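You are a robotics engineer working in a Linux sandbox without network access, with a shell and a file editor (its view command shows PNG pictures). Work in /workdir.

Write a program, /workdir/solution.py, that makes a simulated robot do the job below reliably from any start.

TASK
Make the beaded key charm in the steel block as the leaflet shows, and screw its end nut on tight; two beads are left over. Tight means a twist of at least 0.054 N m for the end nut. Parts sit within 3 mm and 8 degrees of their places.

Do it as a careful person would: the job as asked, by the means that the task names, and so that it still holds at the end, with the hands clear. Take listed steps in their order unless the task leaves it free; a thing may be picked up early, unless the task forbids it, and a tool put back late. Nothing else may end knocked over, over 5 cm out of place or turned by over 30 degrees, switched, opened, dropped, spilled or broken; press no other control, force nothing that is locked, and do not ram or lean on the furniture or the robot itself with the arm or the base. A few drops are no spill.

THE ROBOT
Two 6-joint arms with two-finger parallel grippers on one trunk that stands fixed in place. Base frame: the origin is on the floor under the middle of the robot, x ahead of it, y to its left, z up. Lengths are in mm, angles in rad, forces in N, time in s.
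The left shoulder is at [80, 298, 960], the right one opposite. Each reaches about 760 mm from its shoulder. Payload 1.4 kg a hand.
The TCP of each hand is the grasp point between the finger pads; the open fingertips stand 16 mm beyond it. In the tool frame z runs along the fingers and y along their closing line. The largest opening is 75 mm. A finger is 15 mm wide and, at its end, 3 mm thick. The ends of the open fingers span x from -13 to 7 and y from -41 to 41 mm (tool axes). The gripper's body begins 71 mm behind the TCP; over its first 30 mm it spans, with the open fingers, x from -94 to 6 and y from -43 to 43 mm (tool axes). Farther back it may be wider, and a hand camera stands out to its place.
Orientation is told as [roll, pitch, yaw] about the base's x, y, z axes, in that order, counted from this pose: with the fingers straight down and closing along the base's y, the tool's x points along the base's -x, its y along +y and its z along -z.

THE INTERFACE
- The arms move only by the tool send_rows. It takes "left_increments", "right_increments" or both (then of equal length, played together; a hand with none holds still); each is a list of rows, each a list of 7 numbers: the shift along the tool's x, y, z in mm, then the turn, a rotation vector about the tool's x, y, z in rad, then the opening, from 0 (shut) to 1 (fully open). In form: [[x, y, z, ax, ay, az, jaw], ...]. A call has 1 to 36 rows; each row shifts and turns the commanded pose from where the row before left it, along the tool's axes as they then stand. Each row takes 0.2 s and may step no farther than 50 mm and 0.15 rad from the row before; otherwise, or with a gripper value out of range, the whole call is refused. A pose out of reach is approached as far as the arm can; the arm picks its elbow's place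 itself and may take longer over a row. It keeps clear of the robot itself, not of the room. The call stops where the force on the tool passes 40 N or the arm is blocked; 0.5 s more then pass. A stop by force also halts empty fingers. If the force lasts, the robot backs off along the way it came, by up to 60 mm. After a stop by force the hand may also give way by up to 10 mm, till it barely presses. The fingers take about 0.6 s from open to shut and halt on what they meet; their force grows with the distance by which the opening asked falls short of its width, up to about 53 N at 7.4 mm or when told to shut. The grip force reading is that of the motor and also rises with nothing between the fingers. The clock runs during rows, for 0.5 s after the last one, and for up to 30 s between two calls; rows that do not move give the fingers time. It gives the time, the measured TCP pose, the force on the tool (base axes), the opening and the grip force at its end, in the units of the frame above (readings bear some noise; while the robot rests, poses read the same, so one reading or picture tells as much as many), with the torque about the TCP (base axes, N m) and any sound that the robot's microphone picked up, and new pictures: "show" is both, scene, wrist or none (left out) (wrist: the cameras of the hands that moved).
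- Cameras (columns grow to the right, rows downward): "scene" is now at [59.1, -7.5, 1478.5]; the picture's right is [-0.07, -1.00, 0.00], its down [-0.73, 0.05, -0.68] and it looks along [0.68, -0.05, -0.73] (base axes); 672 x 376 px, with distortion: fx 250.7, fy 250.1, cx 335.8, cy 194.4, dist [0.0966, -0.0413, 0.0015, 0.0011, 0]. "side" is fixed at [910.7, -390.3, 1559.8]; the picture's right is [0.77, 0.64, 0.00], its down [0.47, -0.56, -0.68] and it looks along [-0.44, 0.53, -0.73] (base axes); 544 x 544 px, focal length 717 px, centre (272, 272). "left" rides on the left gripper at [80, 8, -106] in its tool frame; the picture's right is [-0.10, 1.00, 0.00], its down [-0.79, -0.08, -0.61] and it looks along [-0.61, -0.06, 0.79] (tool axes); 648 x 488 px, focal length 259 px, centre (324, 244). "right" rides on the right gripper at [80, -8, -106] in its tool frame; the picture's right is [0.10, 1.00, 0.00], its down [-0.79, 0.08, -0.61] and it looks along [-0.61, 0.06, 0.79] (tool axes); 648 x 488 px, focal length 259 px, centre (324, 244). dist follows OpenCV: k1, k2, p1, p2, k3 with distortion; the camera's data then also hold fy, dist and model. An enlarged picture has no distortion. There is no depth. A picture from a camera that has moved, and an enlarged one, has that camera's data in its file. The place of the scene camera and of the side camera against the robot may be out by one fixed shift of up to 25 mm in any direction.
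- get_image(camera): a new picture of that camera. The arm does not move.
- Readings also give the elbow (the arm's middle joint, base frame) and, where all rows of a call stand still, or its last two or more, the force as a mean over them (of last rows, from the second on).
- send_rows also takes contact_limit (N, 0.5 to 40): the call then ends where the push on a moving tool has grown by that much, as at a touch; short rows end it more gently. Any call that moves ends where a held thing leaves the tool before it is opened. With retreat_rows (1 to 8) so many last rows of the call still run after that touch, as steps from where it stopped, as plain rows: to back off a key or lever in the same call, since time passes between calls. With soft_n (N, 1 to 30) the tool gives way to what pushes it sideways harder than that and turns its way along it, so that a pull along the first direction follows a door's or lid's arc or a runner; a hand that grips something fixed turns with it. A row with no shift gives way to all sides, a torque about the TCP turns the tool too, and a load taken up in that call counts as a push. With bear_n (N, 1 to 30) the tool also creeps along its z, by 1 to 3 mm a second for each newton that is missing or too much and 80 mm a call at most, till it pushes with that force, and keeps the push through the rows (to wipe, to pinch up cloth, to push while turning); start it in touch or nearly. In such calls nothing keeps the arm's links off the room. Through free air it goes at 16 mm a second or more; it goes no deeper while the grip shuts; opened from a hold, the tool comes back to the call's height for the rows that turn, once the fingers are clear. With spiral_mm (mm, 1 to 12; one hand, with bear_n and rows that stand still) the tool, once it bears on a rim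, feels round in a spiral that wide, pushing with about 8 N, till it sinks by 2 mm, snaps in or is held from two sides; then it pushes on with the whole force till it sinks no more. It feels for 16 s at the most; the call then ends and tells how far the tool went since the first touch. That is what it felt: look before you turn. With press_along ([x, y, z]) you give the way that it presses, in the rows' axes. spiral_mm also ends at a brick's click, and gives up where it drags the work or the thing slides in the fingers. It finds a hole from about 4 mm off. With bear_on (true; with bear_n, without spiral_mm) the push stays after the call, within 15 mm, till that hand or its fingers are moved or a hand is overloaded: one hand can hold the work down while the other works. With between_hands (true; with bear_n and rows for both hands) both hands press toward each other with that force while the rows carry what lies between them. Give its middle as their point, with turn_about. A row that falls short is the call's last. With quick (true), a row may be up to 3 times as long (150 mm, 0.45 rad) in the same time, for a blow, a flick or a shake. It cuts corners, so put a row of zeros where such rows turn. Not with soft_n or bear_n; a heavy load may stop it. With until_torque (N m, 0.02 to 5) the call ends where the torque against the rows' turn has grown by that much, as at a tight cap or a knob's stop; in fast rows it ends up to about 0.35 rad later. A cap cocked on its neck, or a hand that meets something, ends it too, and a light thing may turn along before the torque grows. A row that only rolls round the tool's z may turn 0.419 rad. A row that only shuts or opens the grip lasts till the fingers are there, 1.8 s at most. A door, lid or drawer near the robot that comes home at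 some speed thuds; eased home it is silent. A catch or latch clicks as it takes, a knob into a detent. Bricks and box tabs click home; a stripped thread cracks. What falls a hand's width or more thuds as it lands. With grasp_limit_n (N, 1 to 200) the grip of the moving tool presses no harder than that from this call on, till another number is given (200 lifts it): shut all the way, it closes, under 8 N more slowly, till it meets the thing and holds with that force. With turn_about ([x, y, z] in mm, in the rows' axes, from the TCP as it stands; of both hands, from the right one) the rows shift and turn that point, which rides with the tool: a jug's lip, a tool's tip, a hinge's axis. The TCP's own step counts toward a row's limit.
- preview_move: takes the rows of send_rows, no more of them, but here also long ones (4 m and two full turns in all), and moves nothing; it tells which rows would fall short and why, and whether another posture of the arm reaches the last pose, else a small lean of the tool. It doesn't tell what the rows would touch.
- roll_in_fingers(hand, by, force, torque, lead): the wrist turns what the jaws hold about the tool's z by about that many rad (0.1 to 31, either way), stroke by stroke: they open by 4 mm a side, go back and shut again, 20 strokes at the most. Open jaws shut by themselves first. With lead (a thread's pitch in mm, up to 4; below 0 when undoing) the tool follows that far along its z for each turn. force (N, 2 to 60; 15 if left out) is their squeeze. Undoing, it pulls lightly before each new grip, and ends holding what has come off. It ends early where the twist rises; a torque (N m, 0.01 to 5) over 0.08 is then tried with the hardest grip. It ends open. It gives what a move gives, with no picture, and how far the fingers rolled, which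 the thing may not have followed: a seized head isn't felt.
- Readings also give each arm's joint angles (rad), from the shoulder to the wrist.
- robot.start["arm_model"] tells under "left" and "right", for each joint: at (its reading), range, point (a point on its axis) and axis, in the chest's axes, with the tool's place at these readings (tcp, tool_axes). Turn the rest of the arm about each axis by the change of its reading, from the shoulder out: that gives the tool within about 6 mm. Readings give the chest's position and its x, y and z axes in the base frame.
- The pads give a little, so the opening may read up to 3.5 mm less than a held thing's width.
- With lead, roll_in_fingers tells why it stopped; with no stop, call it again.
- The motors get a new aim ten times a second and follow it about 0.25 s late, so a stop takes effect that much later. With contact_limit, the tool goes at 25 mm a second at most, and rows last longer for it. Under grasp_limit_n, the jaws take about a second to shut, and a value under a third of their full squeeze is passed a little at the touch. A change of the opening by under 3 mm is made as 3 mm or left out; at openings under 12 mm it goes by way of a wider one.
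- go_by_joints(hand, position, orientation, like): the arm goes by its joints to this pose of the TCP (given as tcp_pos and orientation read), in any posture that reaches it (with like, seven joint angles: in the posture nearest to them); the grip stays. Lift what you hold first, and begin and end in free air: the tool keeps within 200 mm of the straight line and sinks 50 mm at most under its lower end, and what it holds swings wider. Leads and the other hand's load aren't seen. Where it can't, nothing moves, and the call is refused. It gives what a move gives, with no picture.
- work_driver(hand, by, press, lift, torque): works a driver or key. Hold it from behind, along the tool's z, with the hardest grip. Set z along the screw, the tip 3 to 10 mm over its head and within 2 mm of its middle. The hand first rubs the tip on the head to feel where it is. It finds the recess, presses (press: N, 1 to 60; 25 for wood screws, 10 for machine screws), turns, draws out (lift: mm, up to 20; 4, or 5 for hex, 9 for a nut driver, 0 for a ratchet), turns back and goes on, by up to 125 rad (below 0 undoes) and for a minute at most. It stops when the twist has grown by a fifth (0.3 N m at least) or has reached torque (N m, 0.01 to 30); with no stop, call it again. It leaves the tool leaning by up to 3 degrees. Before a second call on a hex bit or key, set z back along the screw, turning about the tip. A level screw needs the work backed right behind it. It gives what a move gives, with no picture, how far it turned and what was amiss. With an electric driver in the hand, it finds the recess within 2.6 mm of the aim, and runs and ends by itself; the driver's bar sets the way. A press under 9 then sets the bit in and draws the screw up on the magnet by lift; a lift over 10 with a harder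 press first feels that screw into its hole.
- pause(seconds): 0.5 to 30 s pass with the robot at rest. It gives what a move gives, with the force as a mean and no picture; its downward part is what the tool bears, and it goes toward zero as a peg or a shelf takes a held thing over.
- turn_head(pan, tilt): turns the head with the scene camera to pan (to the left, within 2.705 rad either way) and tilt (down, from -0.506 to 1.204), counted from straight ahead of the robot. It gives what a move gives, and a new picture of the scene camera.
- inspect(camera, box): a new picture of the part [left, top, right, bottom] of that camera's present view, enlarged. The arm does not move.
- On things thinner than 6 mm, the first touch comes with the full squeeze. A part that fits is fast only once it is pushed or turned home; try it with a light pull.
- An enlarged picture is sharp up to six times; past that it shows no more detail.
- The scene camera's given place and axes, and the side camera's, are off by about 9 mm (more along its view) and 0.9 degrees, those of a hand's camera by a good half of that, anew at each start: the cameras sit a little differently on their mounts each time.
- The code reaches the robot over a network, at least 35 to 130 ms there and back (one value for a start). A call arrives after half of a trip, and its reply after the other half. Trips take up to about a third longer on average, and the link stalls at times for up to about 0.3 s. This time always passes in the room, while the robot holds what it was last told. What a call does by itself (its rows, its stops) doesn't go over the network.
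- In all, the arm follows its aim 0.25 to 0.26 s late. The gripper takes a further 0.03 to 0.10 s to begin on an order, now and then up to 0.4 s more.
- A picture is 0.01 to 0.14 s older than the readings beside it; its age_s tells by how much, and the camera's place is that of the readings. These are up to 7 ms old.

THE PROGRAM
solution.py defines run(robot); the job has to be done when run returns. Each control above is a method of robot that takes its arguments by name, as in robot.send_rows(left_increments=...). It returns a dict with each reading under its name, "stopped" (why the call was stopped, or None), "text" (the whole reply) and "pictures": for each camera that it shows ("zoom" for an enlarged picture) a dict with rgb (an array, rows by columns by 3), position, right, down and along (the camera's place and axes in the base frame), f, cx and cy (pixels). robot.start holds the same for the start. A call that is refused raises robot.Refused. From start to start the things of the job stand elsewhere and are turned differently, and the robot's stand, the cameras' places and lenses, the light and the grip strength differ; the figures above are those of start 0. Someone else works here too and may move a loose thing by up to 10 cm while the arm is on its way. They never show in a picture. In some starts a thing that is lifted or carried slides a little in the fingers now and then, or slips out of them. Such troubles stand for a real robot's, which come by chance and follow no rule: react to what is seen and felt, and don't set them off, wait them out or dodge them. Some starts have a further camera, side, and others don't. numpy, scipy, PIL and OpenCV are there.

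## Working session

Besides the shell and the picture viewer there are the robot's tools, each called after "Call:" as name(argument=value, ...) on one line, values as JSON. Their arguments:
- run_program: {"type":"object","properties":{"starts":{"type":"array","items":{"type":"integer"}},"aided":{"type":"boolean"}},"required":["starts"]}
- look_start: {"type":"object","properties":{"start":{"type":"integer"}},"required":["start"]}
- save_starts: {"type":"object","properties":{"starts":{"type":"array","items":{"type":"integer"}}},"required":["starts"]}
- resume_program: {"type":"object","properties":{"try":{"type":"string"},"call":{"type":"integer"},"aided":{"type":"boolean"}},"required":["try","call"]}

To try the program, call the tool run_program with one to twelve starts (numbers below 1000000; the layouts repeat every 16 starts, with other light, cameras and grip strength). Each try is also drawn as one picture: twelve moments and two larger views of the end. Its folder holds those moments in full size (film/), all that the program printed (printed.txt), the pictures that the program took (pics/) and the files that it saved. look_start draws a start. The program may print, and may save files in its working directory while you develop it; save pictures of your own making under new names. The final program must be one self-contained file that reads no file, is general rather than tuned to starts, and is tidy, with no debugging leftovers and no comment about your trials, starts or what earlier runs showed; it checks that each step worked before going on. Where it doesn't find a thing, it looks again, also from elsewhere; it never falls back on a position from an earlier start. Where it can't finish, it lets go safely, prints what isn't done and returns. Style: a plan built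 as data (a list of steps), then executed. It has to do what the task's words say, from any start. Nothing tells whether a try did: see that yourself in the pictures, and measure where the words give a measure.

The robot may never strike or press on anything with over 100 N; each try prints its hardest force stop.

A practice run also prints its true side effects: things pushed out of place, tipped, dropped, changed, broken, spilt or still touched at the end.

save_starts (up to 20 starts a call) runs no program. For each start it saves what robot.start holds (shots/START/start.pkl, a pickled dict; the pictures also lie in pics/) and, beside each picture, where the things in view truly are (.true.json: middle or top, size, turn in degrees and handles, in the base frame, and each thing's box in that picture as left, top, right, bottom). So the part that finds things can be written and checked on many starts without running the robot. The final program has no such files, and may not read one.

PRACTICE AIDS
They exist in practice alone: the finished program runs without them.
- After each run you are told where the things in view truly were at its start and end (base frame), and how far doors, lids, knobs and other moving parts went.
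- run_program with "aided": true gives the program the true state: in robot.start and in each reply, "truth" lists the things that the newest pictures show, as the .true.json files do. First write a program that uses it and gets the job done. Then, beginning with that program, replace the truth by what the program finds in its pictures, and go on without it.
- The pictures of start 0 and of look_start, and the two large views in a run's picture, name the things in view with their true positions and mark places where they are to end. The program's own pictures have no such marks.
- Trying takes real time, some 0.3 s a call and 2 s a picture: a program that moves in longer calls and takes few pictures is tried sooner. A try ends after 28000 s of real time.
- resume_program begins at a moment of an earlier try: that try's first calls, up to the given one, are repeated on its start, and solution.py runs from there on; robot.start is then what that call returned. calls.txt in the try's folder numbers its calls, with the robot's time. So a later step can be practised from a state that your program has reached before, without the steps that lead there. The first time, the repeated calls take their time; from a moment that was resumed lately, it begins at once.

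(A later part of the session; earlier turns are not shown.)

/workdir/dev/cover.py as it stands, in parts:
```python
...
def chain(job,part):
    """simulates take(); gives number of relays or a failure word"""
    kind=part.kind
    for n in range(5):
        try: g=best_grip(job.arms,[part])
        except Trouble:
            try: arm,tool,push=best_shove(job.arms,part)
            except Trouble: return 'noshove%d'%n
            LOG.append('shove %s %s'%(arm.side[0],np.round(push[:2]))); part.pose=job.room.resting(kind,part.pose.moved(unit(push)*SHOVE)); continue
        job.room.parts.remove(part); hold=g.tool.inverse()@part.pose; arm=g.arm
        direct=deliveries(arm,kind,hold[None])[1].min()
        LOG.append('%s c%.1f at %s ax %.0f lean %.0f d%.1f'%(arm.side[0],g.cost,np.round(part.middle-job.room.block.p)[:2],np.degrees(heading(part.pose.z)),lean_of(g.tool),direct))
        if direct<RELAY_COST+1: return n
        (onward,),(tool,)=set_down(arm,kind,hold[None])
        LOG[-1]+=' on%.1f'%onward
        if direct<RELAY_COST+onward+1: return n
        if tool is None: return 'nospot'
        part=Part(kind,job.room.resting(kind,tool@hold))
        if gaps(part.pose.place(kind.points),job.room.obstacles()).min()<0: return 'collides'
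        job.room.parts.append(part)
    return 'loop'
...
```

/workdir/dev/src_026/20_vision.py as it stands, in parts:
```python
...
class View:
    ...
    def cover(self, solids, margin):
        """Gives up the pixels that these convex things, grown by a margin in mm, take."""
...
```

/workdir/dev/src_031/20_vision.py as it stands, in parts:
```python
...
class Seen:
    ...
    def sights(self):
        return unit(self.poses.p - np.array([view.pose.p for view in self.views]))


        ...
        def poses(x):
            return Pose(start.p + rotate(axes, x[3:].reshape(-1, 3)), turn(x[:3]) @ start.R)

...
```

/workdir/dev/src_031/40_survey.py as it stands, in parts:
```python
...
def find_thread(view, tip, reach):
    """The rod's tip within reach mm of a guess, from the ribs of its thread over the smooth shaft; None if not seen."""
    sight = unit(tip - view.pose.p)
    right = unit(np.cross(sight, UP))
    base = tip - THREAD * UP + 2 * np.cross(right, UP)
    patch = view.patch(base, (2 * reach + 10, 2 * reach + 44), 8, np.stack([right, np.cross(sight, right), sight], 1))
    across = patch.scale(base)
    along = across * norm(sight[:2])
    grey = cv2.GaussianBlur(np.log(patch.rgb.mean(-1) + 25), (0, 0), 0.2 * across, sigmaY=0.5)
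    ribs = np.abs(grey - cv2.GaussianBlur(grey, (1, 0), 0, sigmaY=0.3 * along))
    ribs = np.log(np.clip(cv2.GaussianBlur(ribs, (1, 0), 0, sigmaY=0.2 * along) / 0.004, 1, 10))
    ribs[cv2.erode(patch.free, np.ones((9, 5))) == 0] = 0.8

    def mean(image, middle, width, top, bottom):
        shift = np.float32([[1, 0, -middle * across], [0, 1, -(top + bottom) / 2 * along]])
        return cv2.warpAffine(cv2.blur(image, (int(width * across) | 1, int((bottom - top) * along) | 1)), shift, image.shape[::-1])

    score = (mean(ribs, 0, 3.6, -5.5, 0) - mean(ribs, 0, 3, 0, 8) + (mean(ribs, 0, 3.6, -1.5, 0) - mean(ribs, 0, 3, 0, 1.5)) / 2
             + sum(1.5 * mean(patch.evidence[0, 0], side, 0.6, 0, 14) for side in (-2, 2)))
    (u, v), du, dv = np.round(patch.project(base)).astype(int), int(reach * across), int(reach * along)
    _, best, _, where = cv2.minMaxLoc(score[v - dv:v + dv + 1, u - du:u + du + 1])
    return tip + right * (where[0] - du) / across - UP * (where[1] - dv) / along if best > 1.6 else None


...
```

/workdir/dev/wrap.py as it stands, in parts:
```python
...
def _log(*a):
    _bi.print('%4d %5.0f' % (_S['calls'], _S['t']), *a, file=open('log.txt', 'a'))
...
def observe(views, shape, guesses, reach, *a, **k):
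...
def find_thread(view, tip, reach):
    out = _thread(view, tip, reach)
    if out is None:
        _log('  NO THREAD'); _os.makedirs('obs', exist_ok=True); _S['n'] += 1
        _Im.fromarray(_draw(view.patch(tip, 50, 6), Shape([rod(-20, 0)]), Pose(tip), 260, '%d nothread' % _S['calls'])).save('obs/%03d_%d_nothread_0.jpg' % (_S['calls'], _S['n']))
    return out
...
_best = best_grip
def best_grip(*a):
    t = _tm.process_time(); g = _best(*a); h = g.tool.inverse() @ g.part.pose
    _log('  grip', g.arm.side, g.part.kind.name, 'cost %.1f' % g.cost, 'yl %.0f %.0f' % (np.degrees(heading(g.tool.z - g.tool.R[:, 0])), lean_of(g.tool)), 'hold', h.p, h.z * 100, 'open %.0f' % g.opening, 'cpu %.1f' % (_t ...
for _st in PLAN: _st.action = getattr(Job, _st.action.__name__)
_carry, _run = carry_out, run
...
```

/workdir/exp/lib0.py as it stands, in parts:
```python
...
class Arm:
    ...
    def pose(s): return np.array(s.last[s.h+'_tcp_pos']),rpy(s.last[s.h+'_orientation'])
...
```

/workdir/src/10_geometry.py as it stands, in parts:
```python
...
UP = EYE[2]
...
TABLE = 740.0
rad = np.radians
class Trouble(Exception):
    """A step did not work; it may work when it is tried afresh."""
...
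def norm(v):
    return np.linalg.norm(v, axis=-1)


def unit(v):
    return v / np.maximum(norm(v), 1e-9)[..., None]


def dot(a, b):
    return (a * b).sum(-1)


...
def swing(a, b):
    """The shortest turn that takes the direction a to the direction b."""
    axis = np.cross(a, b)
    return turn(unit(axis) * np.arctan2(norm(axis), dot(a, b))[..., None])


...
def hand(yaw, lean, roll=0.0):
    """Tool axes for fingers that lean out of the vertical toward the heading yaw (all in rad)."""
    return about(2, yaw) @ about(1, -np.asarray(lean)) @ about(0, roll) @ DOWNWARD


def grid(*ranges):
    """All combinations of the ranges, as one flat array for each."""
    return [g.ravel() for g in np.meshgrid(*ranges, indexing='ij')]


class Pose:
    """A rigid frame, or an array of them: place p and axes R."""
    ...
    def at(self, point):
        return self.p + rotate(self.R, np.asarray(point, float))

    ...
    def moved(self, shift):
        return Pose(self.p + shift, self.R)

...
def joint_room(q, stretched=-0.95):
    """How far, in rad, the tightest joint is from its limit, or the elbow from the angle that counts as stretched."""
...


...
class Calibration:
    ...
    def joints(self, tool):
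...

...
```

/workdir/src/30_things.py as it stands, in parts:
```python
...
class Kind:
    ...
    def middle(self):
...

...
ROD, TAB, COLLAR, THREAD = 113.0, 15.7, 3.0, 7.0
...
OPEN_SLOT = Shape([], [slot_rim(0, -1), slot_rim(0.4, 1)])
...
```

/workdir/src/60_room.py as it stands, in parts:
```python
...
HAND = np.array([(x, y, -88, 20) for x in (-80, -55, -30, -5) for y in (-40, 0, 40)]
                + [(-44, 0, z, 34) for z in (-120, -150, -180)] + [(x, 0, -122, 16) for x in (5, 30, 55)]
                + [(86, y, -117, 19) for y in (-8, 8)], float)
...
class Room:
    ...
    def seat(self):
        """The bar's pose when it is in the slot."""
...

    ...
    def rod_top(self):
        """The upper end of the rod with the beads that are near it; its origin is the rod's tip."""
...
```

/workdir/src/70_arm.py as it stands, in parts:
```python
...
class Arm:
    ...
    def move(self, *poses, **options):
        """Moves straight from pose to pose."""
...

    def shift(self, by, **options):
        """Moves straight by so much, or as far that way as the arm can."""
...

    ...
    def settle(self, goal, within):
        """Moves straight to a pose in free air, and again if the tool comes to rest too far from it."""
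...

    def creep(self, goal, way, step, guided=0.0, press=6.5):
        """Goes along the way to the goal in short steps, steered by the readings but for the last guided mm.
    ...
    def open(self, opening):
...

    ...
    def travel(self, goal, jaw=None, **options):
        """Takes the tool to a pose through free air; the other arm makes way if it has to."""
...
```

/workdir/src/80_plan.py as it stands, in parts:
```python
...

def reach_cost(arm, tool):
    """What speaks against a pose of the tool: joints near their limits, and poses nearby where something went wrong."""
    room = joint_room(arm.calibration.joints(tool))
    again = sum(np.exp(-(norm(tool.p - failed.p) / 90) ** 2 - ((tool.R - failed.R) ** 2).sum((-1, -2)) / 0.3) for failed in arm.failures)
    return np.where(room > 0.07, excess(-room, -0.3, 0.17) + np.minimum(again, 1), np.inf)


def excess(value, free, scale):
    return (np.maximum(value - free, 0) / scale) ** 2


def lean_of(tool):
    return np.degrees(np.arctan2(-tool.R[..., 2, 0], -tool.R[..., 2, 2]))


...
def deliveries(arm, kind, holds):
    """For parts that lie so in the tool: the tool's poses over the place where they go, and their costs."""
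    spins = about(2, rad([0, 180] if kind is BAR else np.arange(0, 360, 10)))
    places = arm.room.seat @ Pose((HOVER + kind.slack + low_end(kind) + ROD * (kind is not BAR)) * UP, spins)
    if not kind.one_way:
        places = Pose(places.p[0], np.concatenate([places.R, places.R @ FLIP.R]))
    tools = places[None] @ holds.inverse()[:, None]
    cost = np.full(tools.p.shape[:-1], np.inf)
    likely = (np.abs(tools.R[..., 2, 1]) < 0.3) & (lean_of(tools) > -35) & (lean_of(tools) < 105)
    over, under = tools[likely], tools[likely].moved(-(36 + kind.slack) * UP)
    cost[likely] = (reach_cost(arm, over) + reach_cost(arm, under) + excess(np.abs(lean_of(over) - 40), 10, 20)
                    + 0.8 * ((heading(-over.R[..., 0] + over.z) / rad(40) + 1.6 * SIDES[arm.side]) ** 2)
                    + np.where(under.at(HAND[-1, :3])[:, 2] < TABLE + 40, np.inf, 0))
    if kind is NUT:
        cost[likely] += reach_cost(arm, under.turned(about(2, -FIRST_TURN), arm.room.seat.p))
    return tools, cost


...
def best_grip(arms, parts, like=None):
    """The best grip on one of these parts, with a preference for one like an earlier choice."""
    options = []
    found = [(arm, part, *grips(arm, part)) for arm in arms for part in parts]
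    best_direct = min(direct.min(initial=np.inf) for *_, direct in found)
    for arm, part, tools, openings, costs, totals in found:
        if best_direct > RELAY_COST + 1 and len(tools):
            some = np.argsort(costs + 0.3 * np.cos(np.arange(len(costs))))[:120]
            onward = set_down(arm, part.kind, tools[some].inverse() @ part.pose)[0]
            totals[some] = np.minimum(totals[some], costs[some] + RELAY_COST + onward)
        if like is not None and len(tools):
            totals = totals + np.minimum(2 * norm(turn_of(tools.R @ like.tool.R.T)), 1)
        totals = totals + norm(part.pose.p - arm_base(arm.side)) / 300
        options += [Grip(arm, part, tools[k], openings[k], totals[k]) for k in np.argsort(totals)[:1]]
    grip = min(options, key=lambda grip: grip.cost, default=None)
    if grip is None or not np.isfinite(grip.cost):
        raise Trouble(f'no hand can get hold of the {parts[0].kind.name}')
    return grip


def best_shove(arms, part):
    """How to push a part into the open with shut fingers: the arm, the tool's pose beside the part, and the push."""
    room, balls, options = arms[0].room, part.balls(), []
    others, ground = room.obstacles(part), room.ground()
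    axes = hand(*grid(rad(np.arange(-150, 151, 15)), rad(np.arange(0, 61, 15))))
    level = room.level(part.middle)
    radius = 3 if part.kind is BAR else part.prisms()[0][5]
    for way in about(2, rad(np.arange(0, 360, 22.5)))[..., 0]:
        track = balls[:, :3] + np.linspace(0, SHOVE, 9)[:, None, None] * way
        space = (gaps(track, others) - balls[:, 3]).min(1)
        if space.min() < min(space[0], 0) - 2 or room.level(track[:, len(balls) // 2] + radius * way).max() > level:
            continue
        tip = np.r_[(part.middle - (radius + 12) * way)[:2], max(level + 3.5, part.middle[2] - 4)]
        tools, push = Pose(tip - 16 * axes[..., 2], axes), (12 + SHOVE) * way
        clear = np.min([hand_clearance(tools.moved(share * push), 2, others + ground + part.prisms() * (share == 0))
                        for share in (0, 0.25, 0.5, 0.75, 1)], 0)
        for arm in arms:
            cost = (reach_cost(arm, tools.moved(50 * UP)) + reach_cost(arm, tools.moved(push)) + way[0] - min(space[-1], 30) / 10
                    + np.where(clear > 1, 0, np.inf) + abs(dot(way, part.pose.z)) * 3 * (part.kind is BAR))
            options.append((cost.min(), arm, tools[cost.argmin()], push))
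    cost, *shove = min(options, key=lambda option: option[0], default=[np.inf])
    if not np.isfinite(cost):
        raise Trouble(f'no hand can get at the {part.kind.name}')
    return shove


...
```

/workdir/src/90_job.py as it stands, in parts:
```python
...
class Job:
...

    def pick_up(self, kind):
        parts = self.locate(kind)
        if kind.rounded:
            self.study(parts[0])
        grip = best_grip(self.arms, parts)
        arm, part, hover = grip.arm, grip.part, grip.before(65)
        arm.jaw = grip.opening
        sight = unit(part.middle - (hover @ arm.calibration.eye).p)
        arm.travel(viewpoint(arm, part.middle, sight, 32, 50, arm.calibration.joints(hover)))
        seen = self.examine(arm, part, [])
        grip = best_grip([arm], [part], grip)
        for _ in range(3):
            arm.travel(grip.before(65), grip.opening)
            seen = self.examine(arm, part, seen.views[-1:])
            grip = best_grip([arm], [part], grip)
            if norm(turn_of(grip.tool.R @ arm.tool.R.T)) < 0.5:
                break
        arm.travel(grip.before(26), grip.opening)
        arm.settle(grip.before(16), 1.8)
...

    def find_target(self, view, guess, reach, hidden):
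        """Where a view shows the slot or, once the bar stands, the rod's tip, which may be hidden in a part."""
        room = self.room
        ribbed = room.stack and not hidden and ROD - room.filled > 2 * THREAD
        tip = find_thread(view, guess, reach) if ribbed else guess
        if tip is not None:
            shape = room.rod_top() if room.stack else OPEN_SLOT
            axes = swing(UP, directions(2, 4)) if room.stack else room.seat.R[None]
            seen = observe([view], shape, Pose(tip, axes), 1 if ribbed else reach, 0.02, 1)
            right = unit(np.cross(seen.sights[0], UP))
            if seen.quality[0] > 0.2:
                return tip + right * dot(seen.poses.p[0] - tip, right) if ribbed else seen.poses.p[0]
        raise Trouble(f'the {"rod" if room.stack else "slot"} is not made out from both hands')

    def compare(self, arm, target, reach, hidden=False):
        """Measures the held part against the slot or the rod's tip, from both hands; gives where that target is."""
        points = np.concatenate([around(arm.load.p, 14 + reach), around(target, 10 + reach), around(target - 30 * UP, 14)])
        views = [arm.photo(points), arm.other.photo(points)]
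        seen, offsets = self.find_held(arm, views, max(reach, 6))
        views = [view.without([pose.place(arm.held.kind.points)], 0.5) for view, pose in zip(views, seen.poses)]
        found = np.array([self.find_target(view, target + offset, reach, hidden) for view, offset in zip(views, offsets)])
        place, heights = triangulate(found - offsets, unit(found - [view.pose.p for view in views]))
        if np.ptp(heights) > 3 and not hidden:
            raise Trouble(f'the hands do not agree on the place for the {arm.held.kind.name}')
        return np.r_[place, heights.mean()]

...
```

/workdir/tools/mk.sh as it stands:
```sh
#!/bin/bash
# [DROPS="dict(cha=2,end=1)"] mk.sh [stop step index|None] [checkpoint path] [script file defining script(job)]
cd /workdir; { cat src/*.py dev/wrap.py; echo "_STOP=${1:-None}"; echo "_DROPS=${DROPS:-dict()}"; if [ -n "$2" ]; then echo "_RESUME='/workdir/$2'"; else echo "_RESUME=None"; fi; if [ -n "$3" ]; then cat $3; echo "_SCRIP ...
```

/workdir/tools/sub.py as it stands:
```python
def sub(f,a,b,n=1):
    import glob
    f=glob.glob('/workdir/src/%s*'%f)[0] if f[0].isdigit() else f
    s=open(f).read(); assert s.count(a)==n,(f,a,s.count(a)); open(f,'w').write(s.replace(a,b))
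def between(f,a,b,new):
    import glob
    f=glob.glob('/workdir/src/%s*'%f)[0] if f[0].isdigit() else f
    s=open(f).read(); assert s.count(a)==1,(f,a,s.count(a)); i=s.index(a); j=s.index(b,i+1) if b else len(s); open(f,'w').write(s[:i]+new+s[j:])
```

```bash
cd /workdir; python - <<'E'
exec(open('tools/sub.py').read())
sub('80',"axes = hand(*grid(rad(np.arange(-150, 151, 15)), rad(np.arange(0, 61, 15))))\n    level","axes = hand(*grid(rad(np.arange(-150, 151, 15)), rad(np.arange(0, 61, 15)), rad([-25, 0, 25])))\n    level")
sub('80',"max(level + 3.5, part.middle[2] - 4)]","max(level + 5, part.middle[2] - 2)]")
E
timeout 280 python dev/cover.py bead 80 0 > /tmp/c.txt 2>&1; cat /tmp/c.txt | cut -c1-200
```

```text
2 round red b [50. 21.  9.] block [562.  18.] axis [-1.   0.1  0. ] gap 0 noshove1 shove l [52.  0.]
15 brass space [  2. 120.  14.] block [462. -32.] axis [-1.  -0.2  0. ] gap 0 noshove0
3 end nut [45. 30.  8.] block [462. -32.] axis [-0. -0. -1.] gap 7 3 shove r [ 0. 52.] r c20.2 at [45. 30.] ax -165 lean 15 dinf on12.0 r c5.9 at [-120.  -60.] ax 175 lean -37 dinf on0.8 r c1.8 at [-1
2 teal facete [41. 22.  8.] block [562.  18.] axis [ 0. -0. -1.] gap 0 noshove0
9 round red b [ 66. -23.   9.] block [512.  18.] axis [0.6 0.8 0. ] gap 26 2 shove l [ -0. -52.] r c6.4 at [ 66. -23.] ax 55 lean 30 dinf on0.1 r c1.4 at [-135. -330.] ax -90 lean -37 d0.0
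3 brass space [-67.  35.   8.] block [462. -32.] axis [0.4 0.9 0. ] gap 4 2 shove l [-52.   0.] shove l [-48. -20.] l c3.0 at [-67.  35.] ax 69 lean -22 d0.8
15 end nut [43. 17.  8.] block [462. -32.] axis [0. 0. 1.] gap 5 noshove1 shove r [ 0. 52.]
8 round red b [ 17. -77.   9.] block [462.  68.] axis [0.8 0.6 0. ] gap 6 2 shove l [ -0. -52.] shove r [-37. -37.] l c2.8 at [ 17. -77.] ax 40 lean -23 d0.8
2 round birch [43. 33.  9.] block [562.  18.] axis [0. 0. 1.] gap 2 noshove0
10 end nut [39.  7.  8.] block [462.  18.] axis [ 0.  0. -1.] gap 1 noshove0
{0: 53, 'noshove1': 2, 1: 17, 'noshove0': 4, 3: 1, 2: 3} 1.0s each
```

```bash
cd /workdir; python - <<'E'
exec(open('tools/sub.py').read())
sub('80',"""    grip = min(options, key=lambda grip: grip.cost, default=None)
    if grip is None or not np.isfinite(grip.cost):
        raise Trouble(f'no hand can get hold of the {parts[0].kind.name}')
    return grip
""","""    return min((grip for grip in options if np.isfinite(grip.cost)), key=lambda grip: grip.cost, default=None)
""")
sub('80',"with a preference for one like an earlier choice.","with a preference for one like an earlier choice; None if there is none.")
sub('90',"""    def pick_up(self, kind):""",'''    def choose_grip(self, arms, parts, like=None):
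        """The best grip. A part that no hand can close on is pushed into the open, and has to be found afresh."""
        grip = best_grip(arms, parts, like)
        if grip is None:
            arm, tool, push = best_shove(self.arms, parts[0])
            arm.open(2)
            arm.travel(tool.moved(35 * UP))
            arm.settle(tool.moved(20 * UP), 1.8)
            if arm.creep(tool, -UP, 6) < 3:
                arm.move(tool.moved(push), pace=0.1)
            arm.shift(40 * UP)
            raise Trouble(f'the {parts[0].kind.name} had to be pushed into the open')
        return grip

    def pick_up(self, kind):''')
sub('90',"grip = best_grip(self.arms, parts)","grip = self.choose_grip(self.arms, parts)")
sub('90',"grip = best_grip([arm], [part], grip)","grip = self.choose_grip([arm], [part], grip)",2)
sub('40',"""    \"\"\"The rod's tip within reach mm of a guess, from the ribs of its thread over the smooth shaft; None if not seen.\"\"\"""",
 """    \"\"\"The likeliest places for the rod's tip within reach mm of a guess, from the ribs of its thread over the smooth shaft.\"\"\"""")
sub('40',"""    _, best, _, where = cv2.minMaxLoc(score[v - dv:v + dv + 1, u - du:u + du + 1])
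    return tip + right * (where[0] - du) / across - UP * (where[1] - dv) / along if best > 1.6 else None
""","""    score = score[v - dv:v + dv + 1, u - du:u + du + 1]
    v, u = np.nonzero((score == cv2.dilate(score, np.ones((2 * dv + 1, int(6 * across))))) & (score > 1.6))
    return [tip + right * (u[k] - du) / across - UP * (v[k] - dv) / along for k in np.argsort(-score[v, u])[:3]]
""")
between('90',"    def find_target(","    def compare(",'''    def find_target(self, view, target, offset, reach, hidden):
        """Where a view, which shows things shifted by offset, has the slot or the rod's tip; this may be hidden in a part."""
        room = self.room
        ribbed = room.stack and not hidden and ROD - room.filled > 25
        shape = room.rod_top() if room.stack else OPEN_SLOT
        axes = swing(UP, unit(target - room.seat.p)) if hidden else room.seat.R
        for tip in find_thread(view, target + offset, reach) if ribbed else [target + offset]:
            seen = observe([view], shape, Pose(tip[None], axes), 1 if ribbed else reach, 0.025, 1)
            right = unit(np.cross(seen.sights[0], UP))
            if seen.quality[0] > 0.2:
                return tip + right * dot(seen.poses.p[0] - tip, right) if ribbed else seen.poses.p[0]
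        raise Trouble(f'the {"rod" if room.stack else "slot"} is not made out from both hands')

''')
sub('90',"self.find_target(view, target + offset, reach, hidden)","self.find_target(view, target, offset, reach, hidden)")
s=open('dev/wrap.py').read()
s=s.replace("    if out is None:\n        _log('  NO THREAD')","    if len(out) != 1: _log('  threads', len(out))\n    if not out:\n        _log('  NO THREAD')")
s=s.replace("g = _best(*a); h =","g = _best(*a)\n    if g is None: return _log('  NO GRIP')\n    h =")
open('dev/wrap.py','w').write(s)
s=open('dev/cover.py').read()
s=s.replace("        try: g=best_grip(job.arms,[part])\n        except Trouble:\n","        g=best_grip(job.arms,[part])\n        if g is None:\n")
open('dev/cover.py','w').write(s)
E
timeout 500 python dev/plan_test.py 1 2 11 14 | cut -c1-560; tools/mk.sh
```

```text
1 incomplete 'slotted steel block'
2 cha/3 r c2.0 l48 z44 o17 >60,45(0.0) 0.4s | bra/0 l c2.8 l52 z13 o29 >-64,52(0.0) 0.2s | bir/0 l c1.6 l52 z11 o34 >-60,52(0.0) 0.2s | tea/49 r c2.2 l-4 z11 o36 >60,45(0.0) 0.0s | whi/0 l c2.7 l52 z13 o38 >-65,52(0.0) 0.2s | red/180 l c2.2 l45 z12 o32 >-68,45(0.0) 0.1s | wal/0 l c1.6 l52 z11 o29 >-59,52(0.0) 0.2s | bra/51 r c3.7 l-6 z15 o29 >60,45(0.0) 0.0s | end/180 r c6.5 l53 z13 o29 >-6,-127(inf) 2.6s
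   stroke [((119.99999999999999), (50.0), (30.00000000000017)), ((105.0), (50.0), (85.00000000000011))]
11 incomplete 'bar board'
14 incomplete 'slotted steel block'
```

```bash
cd /workdir; python - <<'E'
exec(open('tools/sub.py').read())
between('80',"def reach_cost(","def excess(",'''def reach_cost(arm, tool):
    """What speaks against a pose of the tool: joints near their limits, a low camera, and earlier trouble in such a pose."""
    room = joint_room(arm.calibration.joints(tool))
    again = sum(np.exp(-(norm(tool.p - failed.p) / 90) ** 2 - ((tool.R - failed.R) ** 2).sum((-1, -2)) / 0.3)
                for failed in arm.failures)
    cost = excess(-room, -0.3, 0.17) + excess(-camera_height(tool), -38, 10) + np.minimum(again, 1)
    return np.where(room > 0.07, cost, np.inf)


def camera_height(tool):
    return tool.at(HAND[-1, :3])[..., 2] - TABLE


''')
sub('80',"np.where(under.at(HAND[-1, :3])[:, 2] < TABLE + 40, np.inf, 0)","np.where(camera_height(under) < 40, np.inf, 0)")
E
timeout 500 python dev/plan_test.py 2 7 3 | cut -c1-460; tools/mk.sh
```

```text
2 cha/3 r c2.0 l48 z44 o17 >60,45(0.0) 0.3s | bra/0 l c2.9 l38 z14 o29 >-64,38(0.0) 0.2s | bir/0 l c1.6 l37 z11 o34 >-60,37(0.0) 0.2s | tea/49 r c2.2 l-4 z11 o36 >60,45(0.0) 0.0s | whi/0 l c2.8 l38 z14 o38 >-65,38(0.0) 0.2s | red/180 l c2.2 l45 z12 o32 >-68,45(0.0) 0.1s | wal/0 l c1.6 l45 z11 o29 >-59,45(0.0) 0.2s | bra/51 r c3.7 l-6 z15 o29 >60,45(0.0) 0.0s | end/180 r c6.7 l-38 z14 o29 >-176,142(inf) 2.6s
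   stroke [((119.99999999999999), (50.0), (30.00000000000017)), ((105.0), (50.0), (85.00000000000011))]
7 cha/3 r c1.8 l33 z52 o17 >60,30(0.0) 0.5s | bra/0 r c2.6 l38 z14 o29 >61,38(0.0) 0.2s | bir/0 l c1.8 l38 z11 o34 >-60,38(0.0) 0.2s | tea/0 r c1.8 l45 z12 o36 >68,45(0.0) 0.1s | whi/28 r c3.6 l25 z15 o38 >60,52(0.0) 0.1s | red/0 l c2.1 l45 z12 o32 >-66,45(0.0) 0.1s | wal/0 l c1.7 l45 z11 o29 >-67,45(0.0) 0.2s | bra/0 l c2.9 l38 z14 o29 >-68,38(0.0) 0.1s | end/0 r c2.2 l45 z13 o29 >68,45(0.0) 0.2s
   stroke [((115.0), (42.0), (20.00000000000018)), ((119.99999999999999), (42.0), (90.0000000000001))]
3 cha/3 r c1.6 l33 z52 o17 >60,30(0.0) 0.6s | bra/0 r c2.4 l38 z14 o29 >67,38(0.0) 0.4s | bir/0 l c1.4 l37 z11 o34 >-68,37(0.0) 0.2s | tea/0 r c1.6 l45 z12 o36 >63,45(0.0) 0.1s | whi/23 l c3.3 l44 z15 o38 >-60,22(0.1) 0.1s | red/0 l c2.0 l45 z12 o32 >-64,45(0.0) 0.1s | wal/90 l c2.5 l-23 z13 o29 >-60,67(0.8) 0.0s | bra/0 l c2.7 l38 z14 o29 >-67,38(0.0) 0.2s | end/180 r c6.5 l-38 z14 o29 >120,142(inf) 2.5s
   stroke [((119.99999999999999), (42.0), (20.00000000000018)), ((119.99999999999999), (42.0), (95.0000000000001))]
```

Call:
run_program(starts=[80,81,82,83,84,85,86,87,88,89,90,91], aided=true)

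```text
start 80: the program ran to its end; ended at 678 s after 462 calls; force stops 0; side effects: none; picture: runs/032_start80/film.png
truly, at the start (base frame, mm): charm bar middle [527.0, -72.0, 810.0], turned -90.0 degrees; brass spacer bead middle [572.0, 245.0, 745.0], turned -70.0 degrees; round birch bead middle [424.0, 258.0, 755.0], turned -161.0 degrees; teal faceted bead middle [459.0, -79.0, 754.0], turned 12.0 degrees; white disc bead middle [484.0, 171.0, 751.0], turned 65.0 degrees; round red bead middle [590.0, 339.0, 748.0], turned 45.0 degrees; walnut barrel bead middle [449.0, 294.0, 756.0], turned -85.0 degrees; brass spacer bead middle [504.0, -184.0, 751.0], turned -23.0 degrees; end nut middle [527.0, -29.0, 747.0], turned 108.0 degrees; bead board middle [484.0, 245.0, 743.0], turned -85.0 degrees; round blue bead middle [524.0, 196.0, 754.0], turned -85.0 degrees; slotted steel block middle [512.0, 68.0, 754.0], turned -90.0 degrees; yellow faceted bead middle [462.0, -114.0, 753.0], turned -90.0 degrees; bar board middle [492.0, -112.0, 748.0], turned -90.0 degrees
truly, at the end (base frame, mm): charm bar middle [512.0, 68.0, 817.0], turned -92.0 degrees; brass spacer bead middle [512.0, 68.0, 867.0], turned -68.0 degrees; round birch bead middle [512.0, 68.0, 790.0], turned 111.0 degrees; teal faceted bead middle [512.0, 68.0, 807.0], turned -49.0 degrees; white disc bead middle [512.0, 68.0, 821.0], turned 76.0 degrees; round red bead middle [512.0, 68.0, 835.0], turned -32.0 degrees; walnut barrel bead middle [512.0, 68.0, 852.0], turned -68.0 degrees; brass spacer bead middle [512.0, 68.0, 776.0], turned -46.0 degrees; end nut middle [512.0, 68.0, 881.0], turned 84.0 degrees; bead board middle [484.0, 244.0, 743.0],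 turned -85.0 degrees; yellow faceted bead middle [461.0, -114.0, 753.0], turned -90.0 degrees; round blue bead middle [525.0, 196.0, 754.0], turned -85.0 degrees
[462] The charm is made and its nut is tight.

start 81: the program ran to its end; ended at 741 s after 476 calls; force stops 0; side effects: none; picture: runs/032_start81/film.png
truly, at the start (base frame, mm): charm bar middle [581.0, -176.0, 810.0], turned -95.0 degrees; brass spacer bead middle [605.0, 148.0, 751.0], turned -98.0 degrees; round birch bead middle [556.0, 187.0, 755.0], turned 19.0 degrees; teal faceted bead middle [517.0, -158.0, 754.0], turned -95.0 degrees; white disc bead middle [506.0, 135.0, 750.0], turned -143.0 degrees; round red bead middle [616.0, 203.0, 754.0], turned -13.0 degrees; walnut barrel bead middle [468.0, 233.0, 750.0], turned -50.0 degrees; brass spacer bead middle [508.0, -262.0, 751.0], turned -95.0 degrees; end nut middle [552.0, -281.0, 753.0], turned 150.0 degrees; yellow faceted bead middle [512.0, -212.0, 753.0], turned -95.0 degrees; bar board middle [542.0, -213.0, 748.0], turned -95.0 degrees
truly, at the end (base frame, mm): charm bar middle [562.0, -32.0, 817.0], turned -92.0 degrees; brass spacer bead middle [562.0, -32.0, 867.0], turned 30.0 degrees; round birch bead middle [562.0, -32.0, 790.0], turned -48.0 degrees; teal faceted bead middle [563.0, -32.0, 807.0], turned -119.0 degrees; white disc bead middle [562.0, -32.0, 821.0], turned 99.0 degrees; round red bead middle [562.0, -32.0, 835.0], turned -103.0 degrees; walnut barrel bead middle [562.0, -32.0, 852.0], turned -42.0 degrees; brass spacer bead middle [562.0, -32.0, 776.0], turned -121.0 degrees; end nut middle [562.0, -32.0, 881.0], turned 133.0 degrees; yellow faceted bead middle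 [512.0, -212.0, 753.0], turned -94.0 degrees
[476] The charm is made and its nut is tight.

start 82: the program ran to its end; ended at 804 s after 561 calls; force stops 0; side effects: none; picture: runs/032_start82/film.png
truly, at the start (base frame, mm): charm bar middle [574.0, -121.0, 810.0], turned -93.0 degrees; brass spacer bead middle [564.0, 202.0, 751.0], turned 44.0 degrees; round birch bead middle [468.0, 222.0, 755.0], turned -80.0 degrees; teal faceted bead middle [460.0, -133.0, 750.0], turned 18.0 degrees; white disc bead middle [507.0, 171.0, 751.0], turned -135.0 degrees; round red bead middle [596.0, 263.0, 748.0], turned 94.0 degrees; walnut barrel bead middle [472.0, 251.0, 756.0], turned -81.0 degrees; brass spacer bead middle [489.0, -238.0, 748.0], turned -36.0 degrees; end nut middle [547.0, -260.0, 747.0], turned -8.0 degrees; bead board middle [509.0, 204.0, 743.0], turned -81.0 degrees; round blue bead middle [552.0, 158.0, 754.0], turned -81.0 degrees; slotted steel block middle [562.0, 18.0, 754.0], turned -90.0 degrees; yellow faceted bead middle [507.0, -160.0, 753.0], turned -93.0 degrees; bar board middle [537.0, -160.0, 748.0], turned -93.0 degrees
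truly, at the end (base frame, mm): charm bar middle [562.0, 18.0, 817.0], turned -92.0 degrees; brass spacer bead middle [563.0, 18.0, 776.0], turned 51.0 degrees; round birch bead middle [562.0, 17.0, 790.0], turned 157.0 degrees; teal faceted bead middle [562.0, 18.0, 807.0], turned -92.0 degrees; white disc bead middle [562.0, 17.0, 821.0], turned -104.0 degrees; round red bead middle [562.0, 18.0, 835.0], turned 35.0 degrees; walnut barrel bead middle [562.0, 18.0, 852.0], turned -75.0 degrees; brass spacer bead middle [562.0, 18.0, 867.0], turned 20.0 degrees; end nut middle [562.0, 18.0, 881.0], turned 132.0 degrees; bead board middle [509.0, 204.0, 743.0], turned -81.0 degrees
[153] thread the teal faceted bead: the right arm did not get there: it fell short
[561] The charm is made and its nut is tight.

start 83: the program ran to its end; ended at 772 s after 531 calls; force stops 0; side effects: none; picture: runs/032_start83/film.png
truly, at the start (base frame, mm): charm bar middle [477.0, -172.0, 810.0], turned -90.0 degrees; brass spacer bead middle [467.0, 157.0, 751.0], turned -163.0 degrees; round birch bead middle [362.0, 172.0, 749.0], turned 108.0 degrees; teal faceted bead middle [361.0, -179.0, 748.0], turned 47.0 degrees; white disc bead middle [400.0, 66.0, 749.0], turned -178.0 degrees; round red bead middle [529.0, 234.0, 748.0], turned -146.0 degrees; walnut barrel bead middle [393.0, 246.0, 748.0], turned -178.0 degrees; brass spacer bead middle [378.0, -258.0, 751.0], turned 113.0 degrees; end nut middle [472.0, -311.0, 747.0], turned -70.0 degrees; yellow faceted bead middle [412.0, -214.0, 753.0], turned -90.0 degrees; bead board middle [442.0, 148.0, 743.0], turned -90.0 degrees; round blue bead middle [478.0, 96.0, 754.0], turned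 -90.0 degrees; bar board middle [442.0, -212.0, 748.0], turned -90.0 degrees; slotted steel block middle [462.0, -32.0, 754.0], turned -90.0 degrees; leaflet middle [664.0, -58.0, 873.0], turned -85.0 degrees
truly, at the end (base frame, mm): charm bar middle [462.0, -32.0, 817.0], turned -89.0 degrees; brass spacer bead middle [462.0, -32.0, 867.0], turned 76.0 degrees; round birch bead middle [462.0, -32.0, 790.0], turned 31.0 degrees; teal faceted bead middle [462.0, -32.0, 807.0], turned 115.0 degrees; white disc bead middle [462.0, -32.0, 821.0], turned -155.0 degrees; round red bead middle [462.0, -32.0, 835.0], turned 125.0 degrees; walnut barrel bead middle [462.0, -32.0, 852.0], turned 37.0 degrees; brass spacer bead middle [462.0, -31.0, 776.0], turned 86.0 degrees; end nut middle [462.0, -32.0, 881.0], turned -138.0 degrees; yellow faceted bead middle [411.0, -214.0, 753.0], turned -90.0 degrees; bar board middle [441.0, -212.0, 748.0], turned -90.0 degrees; bead board middle [442.0, 148.0, 743.0], turned -90.0 degrees
[311] thread the brass spacer bead: the fingers missed the brass spacer bead
[531] The charm is made and its nut is tight.

start 84: the program ran to its end; ended at 759 s after 519 calls; force stops 0; side effects: none; picture: runs/032_start84/film.png
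truly, at the start (base frame, mm): charm bar middle [477.0, -122.0, 810.0], turned -90.0 degrees; brass spacer bead middle [516.0, 182.0, 745.0], turned 172.0 degrees; round birch bead middle [423.0, 179.0, 755.0], turned -106.0 degrees; teal faceted bead middle [398.0, -120.0, 754.0], turned 43.0 degrees; white disc bead middle [419.0, 111.0, 745.0], turned 126.0 degrees; round red bead middle [560.0, 282.0, 748.0], turned 59.0 degrees; walnut barrel bead middle [414.0, 241.0, 756.0], turned 95.0 degrees; brass spacer bead middle [368.0, -246.0, 745.0], turned 5.0 degrees; end nut middle [522.0, -168.0, 747.0], turned -87.0 degrees; yellow faceted bead middle [412.0, -164.0, 753.0], turned -90.0 degrees; bead board middle [429.0, 207.0, 743.0], turned -87.0 degrees; bar board middle [442.0, -162.0, 748.0], turned -90.0 degrees; round blue bead middle [467.0, 157.0, 754.0], turned -87.0 degrees
truly, at the end (base frame, mm): charm bar middle [462.0, 18.0, 817.0], turned -92.0 degrees; brass spacer bead middle [462.0, 18.0, 867.0], turned 55.0 degrees; round birch bead middle [462.0, 18.0, 790.0], turned -167.0 degrees; teal faceted bead middle [462.0, 17.0, 807.0], turned 6.0 degrees; white disc bead middle [462.0, 18.0, 821.0], turned 145.0 degrees; round red bead middle [462.0, 18.0, 835.0], turned -13.0 degrees; walnut barrel bead middle [462.0, 18.0, 852.0], turned 117.0 degrees; brass spacer bead middle [461.0, 18.0, 776.0], turned -14.0 degrees; end nut middle [462.0, 18.0, 881.0], turned -53.0 degrees; bead board middle [429.0, 207.0, 743.0], turned -87.0 degrees; yellow faceted bead middle [411.0, -164.0, 753.0], turned -90.0 degrees; bar board middle [441.0, -162.0, 748.0], turned -90.0 degrees; round blue bead middle [467.0, 157.0, 754.0], turned -87.0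 degrees
[260] thread the walnut barrel bead: the hands do not agree on the place for the walnut barrel bead
[354] start the end nut: the end nut has slipped from the fingers
[519] The charm is made and its nut is tight.

start 85: the program ran to its end; ended at 717 s after 476 calls; force stops 0; side effects: none; picture: runs/032_start85/film.png
truly, at the start (base frame, mm): charm bar middle [527.0, -72.0, 810.0], turned -90.0 degrees; brass spacer bead middle [563.0, 250.0, 748.0], turned 119.0 degrees; round birch bead middle [509.0, 246.0, 755.0], turned 7.0 degrees; teal faceted bead middle [462.0, -60.0, 754.0], turned -90.0 degrees; white disc bead middle [458.0, 178.0, 751.0], turned -105.0 degrees; round red bead middle [562.0, 352.0, 748.0], turned 34.0 degrees; walnut barrel bead middle [485.0, 334.0, 750.0], turned 91.0 degrees; brass spacer bead middle [415.0, -149.0, 745.0], turned 95.0 degrees; end nut middle [410.0, -59.0, 747.0], turned 104.0 degrees; yellow faceted bead middle [462.0, -114.0, 753.0], turned -90.0 degrees; bar board middle [492.0, -112.0, 748.0], turned -90.0 degrees; bead board middle [492.0, 248.0, 743.0], turned -90.0 degrees
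truly, at the end (base frame, mm): charm bar middle [512.0, 68.0, 817.0], turned -92.0 degrees; brass spacer bead middle [512.0, 68.0, 867.0], turned 39.0 degrees; round birch bead middle [512.0, 67.0, 790.0], turned -66.0 degrees; teal faceted bead middle [512.0, 68.0, 807.0], turned -152.0 degrees; white disc bead middle [512.0, 68.0, 821.0], turned -87.0 degrees; round red bead middle [512.0, 68.0, 835.0], turned -46.0 degrees; walnut barrel bead middle [512.0, 68.0, 852.0], turned 98.0 degrees; brass spacer bead middle [512.0, 68.0, 776.0], turned 129.0 degrees; end nut middle [512.0, 68.0, 881.0], turned -107.0 degrees; bead board middle [492.0, 248.0, 743.0], turned -90.0 degrees; yellow faceted bead middle [460.0, -115.0, 753.0], turned -90.0 degrees; round blue bead middle [528.0, 196.0, 754.0], turned -90.0 degrees
[476] The charm is made and its nut is tight.

start 86: the program ran to its end; ended at 790 s after 517 calls; force stops 0; side effects: none; picture: runs/032_start86/film.png
truly, at the start (base frame, mm): charm bar middle [541.0, -113.0, 810.0], turned -88.0 degrees; brass spacer bead middle [451.0, 202.0, 751.0], turned -79.0 degrees; round birch bead middle [417.0, 188.0, 755.0], turned -74.0 degrees; teal faceted bead middle [475.0, -70.0, 750.0], turned 116.0 degrees; white disc bead middle [423.0, 118.0, 751.0], turned -18.0 degrees; round red bead middle [616.0, 262.0, 748.0], turned -9.0 degrees; walnut barrel bead middle [418.0, 254.0, 756.0], turned -31.0 degrees; brass spacer bead middle [444.0, -234.0, 748.0], turned -58.0 degrees; end nut middle [547.0, -43.0, 747.0], turned 145.0 degrees; yellow faceted bead middle [477.0, -157.0, 753.0], turned -88.0 degrees; bar board middle [507.0, -154.0, 748.0], turned -88.0 degrees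; bead board middle [445.0, 197.0, 743.0], turned -74.0 degrees
truly, at the end (base frame, mm): charm bar middle [512.0, 18.0, 817.0], turned -92.0 degrees; brass spacer bead middle [512.0, 18.0, 776.0], turned -59.0 degrees; round birch bead middle [512.0, 18.0, 790.0], turned -143.0 degrees; teal faceted bead middle [512.0, 17.0, 807.0], turned 98.0 degrees; white disc bead middle [512.0, 17.0, 821.0], turned 22.0 degrees; round red bead middle [512.0, 18.0, 835.0], turned -134.0 degrees; walnut barrel bead middle [512.0, 17.0, 852.0], turned -134.0 degrees; brass spacer bead middle [512.0, 18.0, 867.0], turned 77.0 degrees; end nut middle [512.0, 18.0, 881.0], turned -50.0 degrees; bead board middle [445.0, 197.0, 743.0], turned -74.0 degrees; yellow faceted bead middle [476.0, -158.0, 753.0], turned -88.0 degrees
[220] thread the round red bead: the round red bead is not where it was seen
[517] The charm is made and its nut is tight.

start 87: the program ran to its end; ended at 822 s after 589 calls; force stops 0; side effects: none; picture: runs/032_start87/film.png
truly, at the start (base frame, mm): charm bar middle [527.0, -172.0, 810.0], turned -90.0 degrees; brass spacer bead middle [551.0, 156.0, 751.0], turned 48.0 degrees; round birch bead middle [490.0, 116.0, 755.0], turned -60.0 degrees; teal faceted bead middle [437.0, -124.0, 748.0], turned 52.0 degrees; white disc bead middle [472.0, 68.0, 750.0], turned 101.0 degrees; round red bead middle [575.0, 262.0, 748.0], turned 96.0 degrees; walnut barrel bead middle [485.0, 196.0, 756.0], turned 77.0 degrees; brass spacer bead middle [447.0, -296.0, 745.0], turned 19.0 degrees; end nut middle [496.0, -268.0, 753.0], turned -118.0 degrees; yellow faceted bead middle [462.0, -214.0, 753.0], turned -90.0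 degrees; bar board middle [492.0, -212.0, 748.0], turned -90.0 degrees; bead board middle [492.0, 148.0, 743.0], turned -90.0 degrees
truly, at the end (base frame, mm): charm bar middle [512.0, -32.0, 817.0], turned -92.0 degrees; brass spacer bead middle [511.0, -32.0, 776.0], turned 95.0 degrees; round birch bead middle [512.0, -33.0, 790.0], turned -131.0 degrees; teal faceted bead middle [512.0, -32.0, 807.0], turned 7.0 degrees; white disc bead middle [512.0, -32.0, 821.0], turned 99.0 degrees; round red bead middle [511.0, -32.0, 835.0], turned 135.0 degrees; walnut barrel bead middle [512.0, -32.0, 852.0], turned -117.0 degrees; brass spacer bead middle [512.0, -32.0, 867.0], turned -151.0 degrees; end nut middle [512.0, -32.0, 881.0], turned 23.0 degrees; yellow faceted bead middle [461.0, -214.0, 753.0], turned -90.0 degrees; bar board middle [491.0, -212.0, 748.0], turned -90.0 degrees
[109] thread the brass spacer bead: the brass spacer bead does not go in its place
[309] thread the round red bead: the left arm cannot reach there
[363] thread the walnut barrel bead: the walnut barrel bead is not where it was seen
[589] The charm is made and its nut is tight.

start 88: the program ran to its end; ended at 729 s after 463 calls; force stops 0; side effects: none; picture: runs/032_start88/film.png
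truly, at the start (base frame, mm): charm bar middle [477.0, -72.0, 810.0], turned -90.0 degrees; brass spacer bead middle [488.0, 254.0, 751.0], turned 49.0 degrees; round birch bead middle [366.0, 232.0, 755.0], turned 92.0 degrees; teal faceted bead middle [385.0, -22.0, 748.0], turned -149.0 degrees; white disc bead middle [421.0, 209.0, 751.0], turned 111.0 degrees; round red bead middle [538.0, 294.0, 748.0], turned -39.0 degrees; walnut barrel bead middle [371.0, 316.0, 756.0], turned -16.0 degrees; brass spacer bead middle [434.0, -202.0, 745.0], turned 103.0 degrees; end nut middle [368.0, -112.0, 747.0], turned 45.0 degrees; yellow faceted bead middle [412.0, -114.0, 753.0], turned -90.0 degrees; bar board middle [442.0, -112.0, 748.0], turned -90.0 degrees; bead board middle [429.0, 261.0, 743.0], turned -87.0 degrees; slotted steel block middle [462.0, 68.0, 754.0], turned -90.0 degrees; round blue bead middle [467.0, 211.0, 754.0], turned -87.0 degrees
truly, at the end (base frame, mm): charm bar middle [462.0, 68.0, 817.0], turned -92.0 degrees; brass spacer bead middle [462.0, 68.0, 867.0], turned 57.0 degrees; round birch bead middle [462.0, 68.0, 790.0], turned -5.0 degrees; teal faceted bead middle [462.0, 68.0, 807.0], turned 142.0 degrees; white disc bead middle [462.0, 68.0, 821.0], turned 126.0 degrees; round red bead middle [462.0, 68.0, 835.0], turned -123.0 degrees; walnut barrel bead middle [462.0, 68.0, 852.0], turned -171.0 degrees; brass spacer bead middle [462.0, 69.0, 776.0], turned 63.0 degrees; end nut middle [462.0, 68.0, 881.0], turned 102.0 degrees; bead board middle [429.0, 261.0, 743.0], turned -87.0 degrees; round blue bead middle [468.0, 211.0, 754.0], turned -87.0 degrees; yellow faceted bead middle [410.0, -115.0, 753.0], turned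 -90.0 degrees; bar board middle [440.0, -114.0, 748.0], turned -90.0 degrees
[463] The charm is made and its nut is tight.

start 89: the program ran to its end; ended at 757 s after 509 calls; force stops 1, the hardest at 40 N; side effects: none; picture: runs/032_start89/film.png
truly, at the start (base frame, mm): charm bar middle [527.0, -122.0, 810.0], turned -90.0 degrees; brass spacer bead middle [528.0, 198.0, 751.0], turned -90.0 degrees; round birch bead middle [386.0, 240.0, 749.0], turned -91.0 degrees; teal faceted bead middle [460.0, -118.0, 754.0], turned 86.0 degrees; white disc bead middle [429.0, 156.0, 751.0], turned 85.0 degrees; round red bead middle [569.0, 287.0, 748.0], turned 103.0 degrees; walnut barrel bead middle [475.0, 272.0, 756.0], turned 73.0 degrees; brass spacer bead middle [423.0, -247.0, 745.0], turned 90.0 degrees; end nut middle [571.0, -86.0, 747.0], turned 98.0 degrees; bead board middle [492.0, 198.0, 743.0], turned -90.0 degrees; round blue bead middle [528.0, 146.0, 754.0], turned -90.0 degrees; slotted steel block middle [512.0, 18.0, 754.0], turned -90.0 degrees; yellow faceted bead middle [462.0, -164.0, 753.0], turned -90.0 degrees; bar board middle [492.0, -162.0, 748.0], turned -90.0 degrees; leaflet middle [725.0, -21.0, 873.0], turned -94.0 degrees
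truly, at the end (base frame, mm): charm bar middle [512.0, 18.0, 817.0], turned -91.0 degrees; brass spacer bead middle [512.0, 18.0, 867.0], turned -64.0 degrees; round birch bead middle [512.0, 18.0, 790.0], turned -72.0 degrees; teal faceted bead middle [512.0, 18.0, 807.0], turned 57.0 degrees; white disc bead middle [512.0, 18.0, 821.0], turned 121.0 degrees; round red bead middle [512.0, 18.0, 835.0], turned 42.0 degrees; walnut barrel bead middle [512.0, 18.0, 852.0], turned 78.0 degrees; brass spacer bead middle [512.0, 18.0, 776.0], turned 61.0 degrees; end nut middle [512.0, 18.0, 881.0], turned 171.0 degrees; yellow faceted bead middle [461.0, -165.0, 753.0], turned -90.0 degrees; bead board middle [492.0, 198.0, 743.0], turned -90.0 degrees
[116] thread the round birch bead: the left arm did not get there: stopped in row 1 (left hand): the force on the tool passed its limit at 40 N (the readings are from after the stop); the commanded pose is now the measured one
[509] The charm is made and its nut is tight.

start 90: the program ran to its end; ended at 674 s after 448 calls; force stops 0; side effects: none; picture: runs/032_start90/film.png
truly, at the start (base frame, mm): charm bar middle [477.0, -122.0, 810.0], turned -90.0 degrees; brass spacer bead middle [465.0, 222.0, 751.0], turned 165.0 degrees; round birch bead middle [327.0, 177.0, 749.0], turned -29.0 degrees; teal faceted bead middle [406.0, -65.0, 750.0], turned -179.0 degrees; white disc bead middle [399.0, 139.0, 751.0], turned 177.0 degrees; round red bead middle [526.0, 315.0, 748.0], turned -20.0 degrees; walnut barrel bead middle [424.0, 236.0, 756.0], turned 87.0 degrees; brass spacer bead middle [395.0, -248.0, 745.0], turned 149.0 degrees; end nut middle [504.0, -77.0, 747.0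], turned -87.0 degrees; bead board middle [452.0, 207.0, 743.0], turned -87.0 degrees; round blue bead middle [491.0, 157.0, 754.0], turned -87.0 degrees; slotted steel block middle [462.0, 18.0, 754.0], turned -90.0 degrees; yellow faceted bead middle [412.0, -164.0, 753.0], turned -90.0 degrees; bar board middle [442.0, -162.0, 748.0], turned -90.0 degrees
truly, at the end (base frame, mm): charm bar middle [462.0, 18.0, 817.0], turned -92.0 degrees; brass spacer bead middle [462.0, 18.0, 867.0], turned -165.0 degrees; round birch bead middle [462.0, 18.0, 790.0], turned -8.0 degrees; teal faceted bead middle [462.0, 18.0, 807.0], turned -124.0 degrees; white disc bead middle [462.0, 18.0, 821.0], turned -144.0 degrees; round red bead middle [462.0, 18.0, 835.0], turned -84.0 degrees; walnut barrel bead middle [463.0, 18.0, 852.0], turned 109.0 degrees; brass spacer bead middle [462.0, 18.0, 776.0], turned 131.0 degrees; end nut middle [462.0, 18.0, 881.0], turned -113.0 degrees; yellow faceted bead middle [410.0, -165.0, 753.0], turned -90.0 degrees; bead board middle [452.0, 207.0, 743.0], turned -87.0 degrees; bar board middle [440.0, -163.0, 748.0], turned -90.0 degrees
[448] The charm is made and its nut is tight.

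start 91: the program ran to its end; ended at 691 s after 485 calls; force stops 0; side effects: none; picture: runs/032_start91/film.png
truly, at the start (base frame, mm): charm bar middle [577.0, -22.0, 810.0], turned -90.0 degrees; brass spacer bead middle [531.0, 315.0, 751.0], turned 45.0 degrees; round birch bead middle [463.0, 341.0, 755.0], turned -171.0 degrees; teal faceted bead middle [505.0, 24.0, 750.0], turned -150.0 degrees; white disc bead middle [506.0, 221.0, 750.0], turned 136.0 degrees; round red bead middle [549.0, 408.0, 748.0], turned -2.0 degrees; walnut barrel bead middle [464.0, 385.0, 750.0], turned -43.0 degrees; brass spacer bead middle [491.0, -100.0, 751.0], turned -64.0 degrees; end nut middle [527.0, -110.0, 753.0], turned 161.0 degrees
truly, at the end (base frame, mm): charm bar middle [562.0, 118.0, 817.0], turned -88.0 degrees; brass spacer bead middle [561.0, 118.0, 776.0], turned -92.0 degrees; round birch bead middle [562.0, 118.0, 790.0], turned 114.0 degrees; teal faceted bead middle [562.0, 118.0, 807.0], turned 152.0 degrees; white disc bead middle [562.0, 118.0, 821.0], turned 136.0 degrees; round red bead middle [562.0, 118.0, 835.0], turned -69.0 degrees; walnut barrel bead middle [562.0, 118.0, 852.0], turned 147.0 degrees; brass spacer bead middle [562.0, 118.0, 867.0], turned -87.0 degrees; end nut middle [562.0, 118.0, 881.0], turned 163.0 degrees; bead board middle [525.0, 302.0, 743.0], turned -87.0 degrees
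[485] The charm is made and its nut is tight.
```

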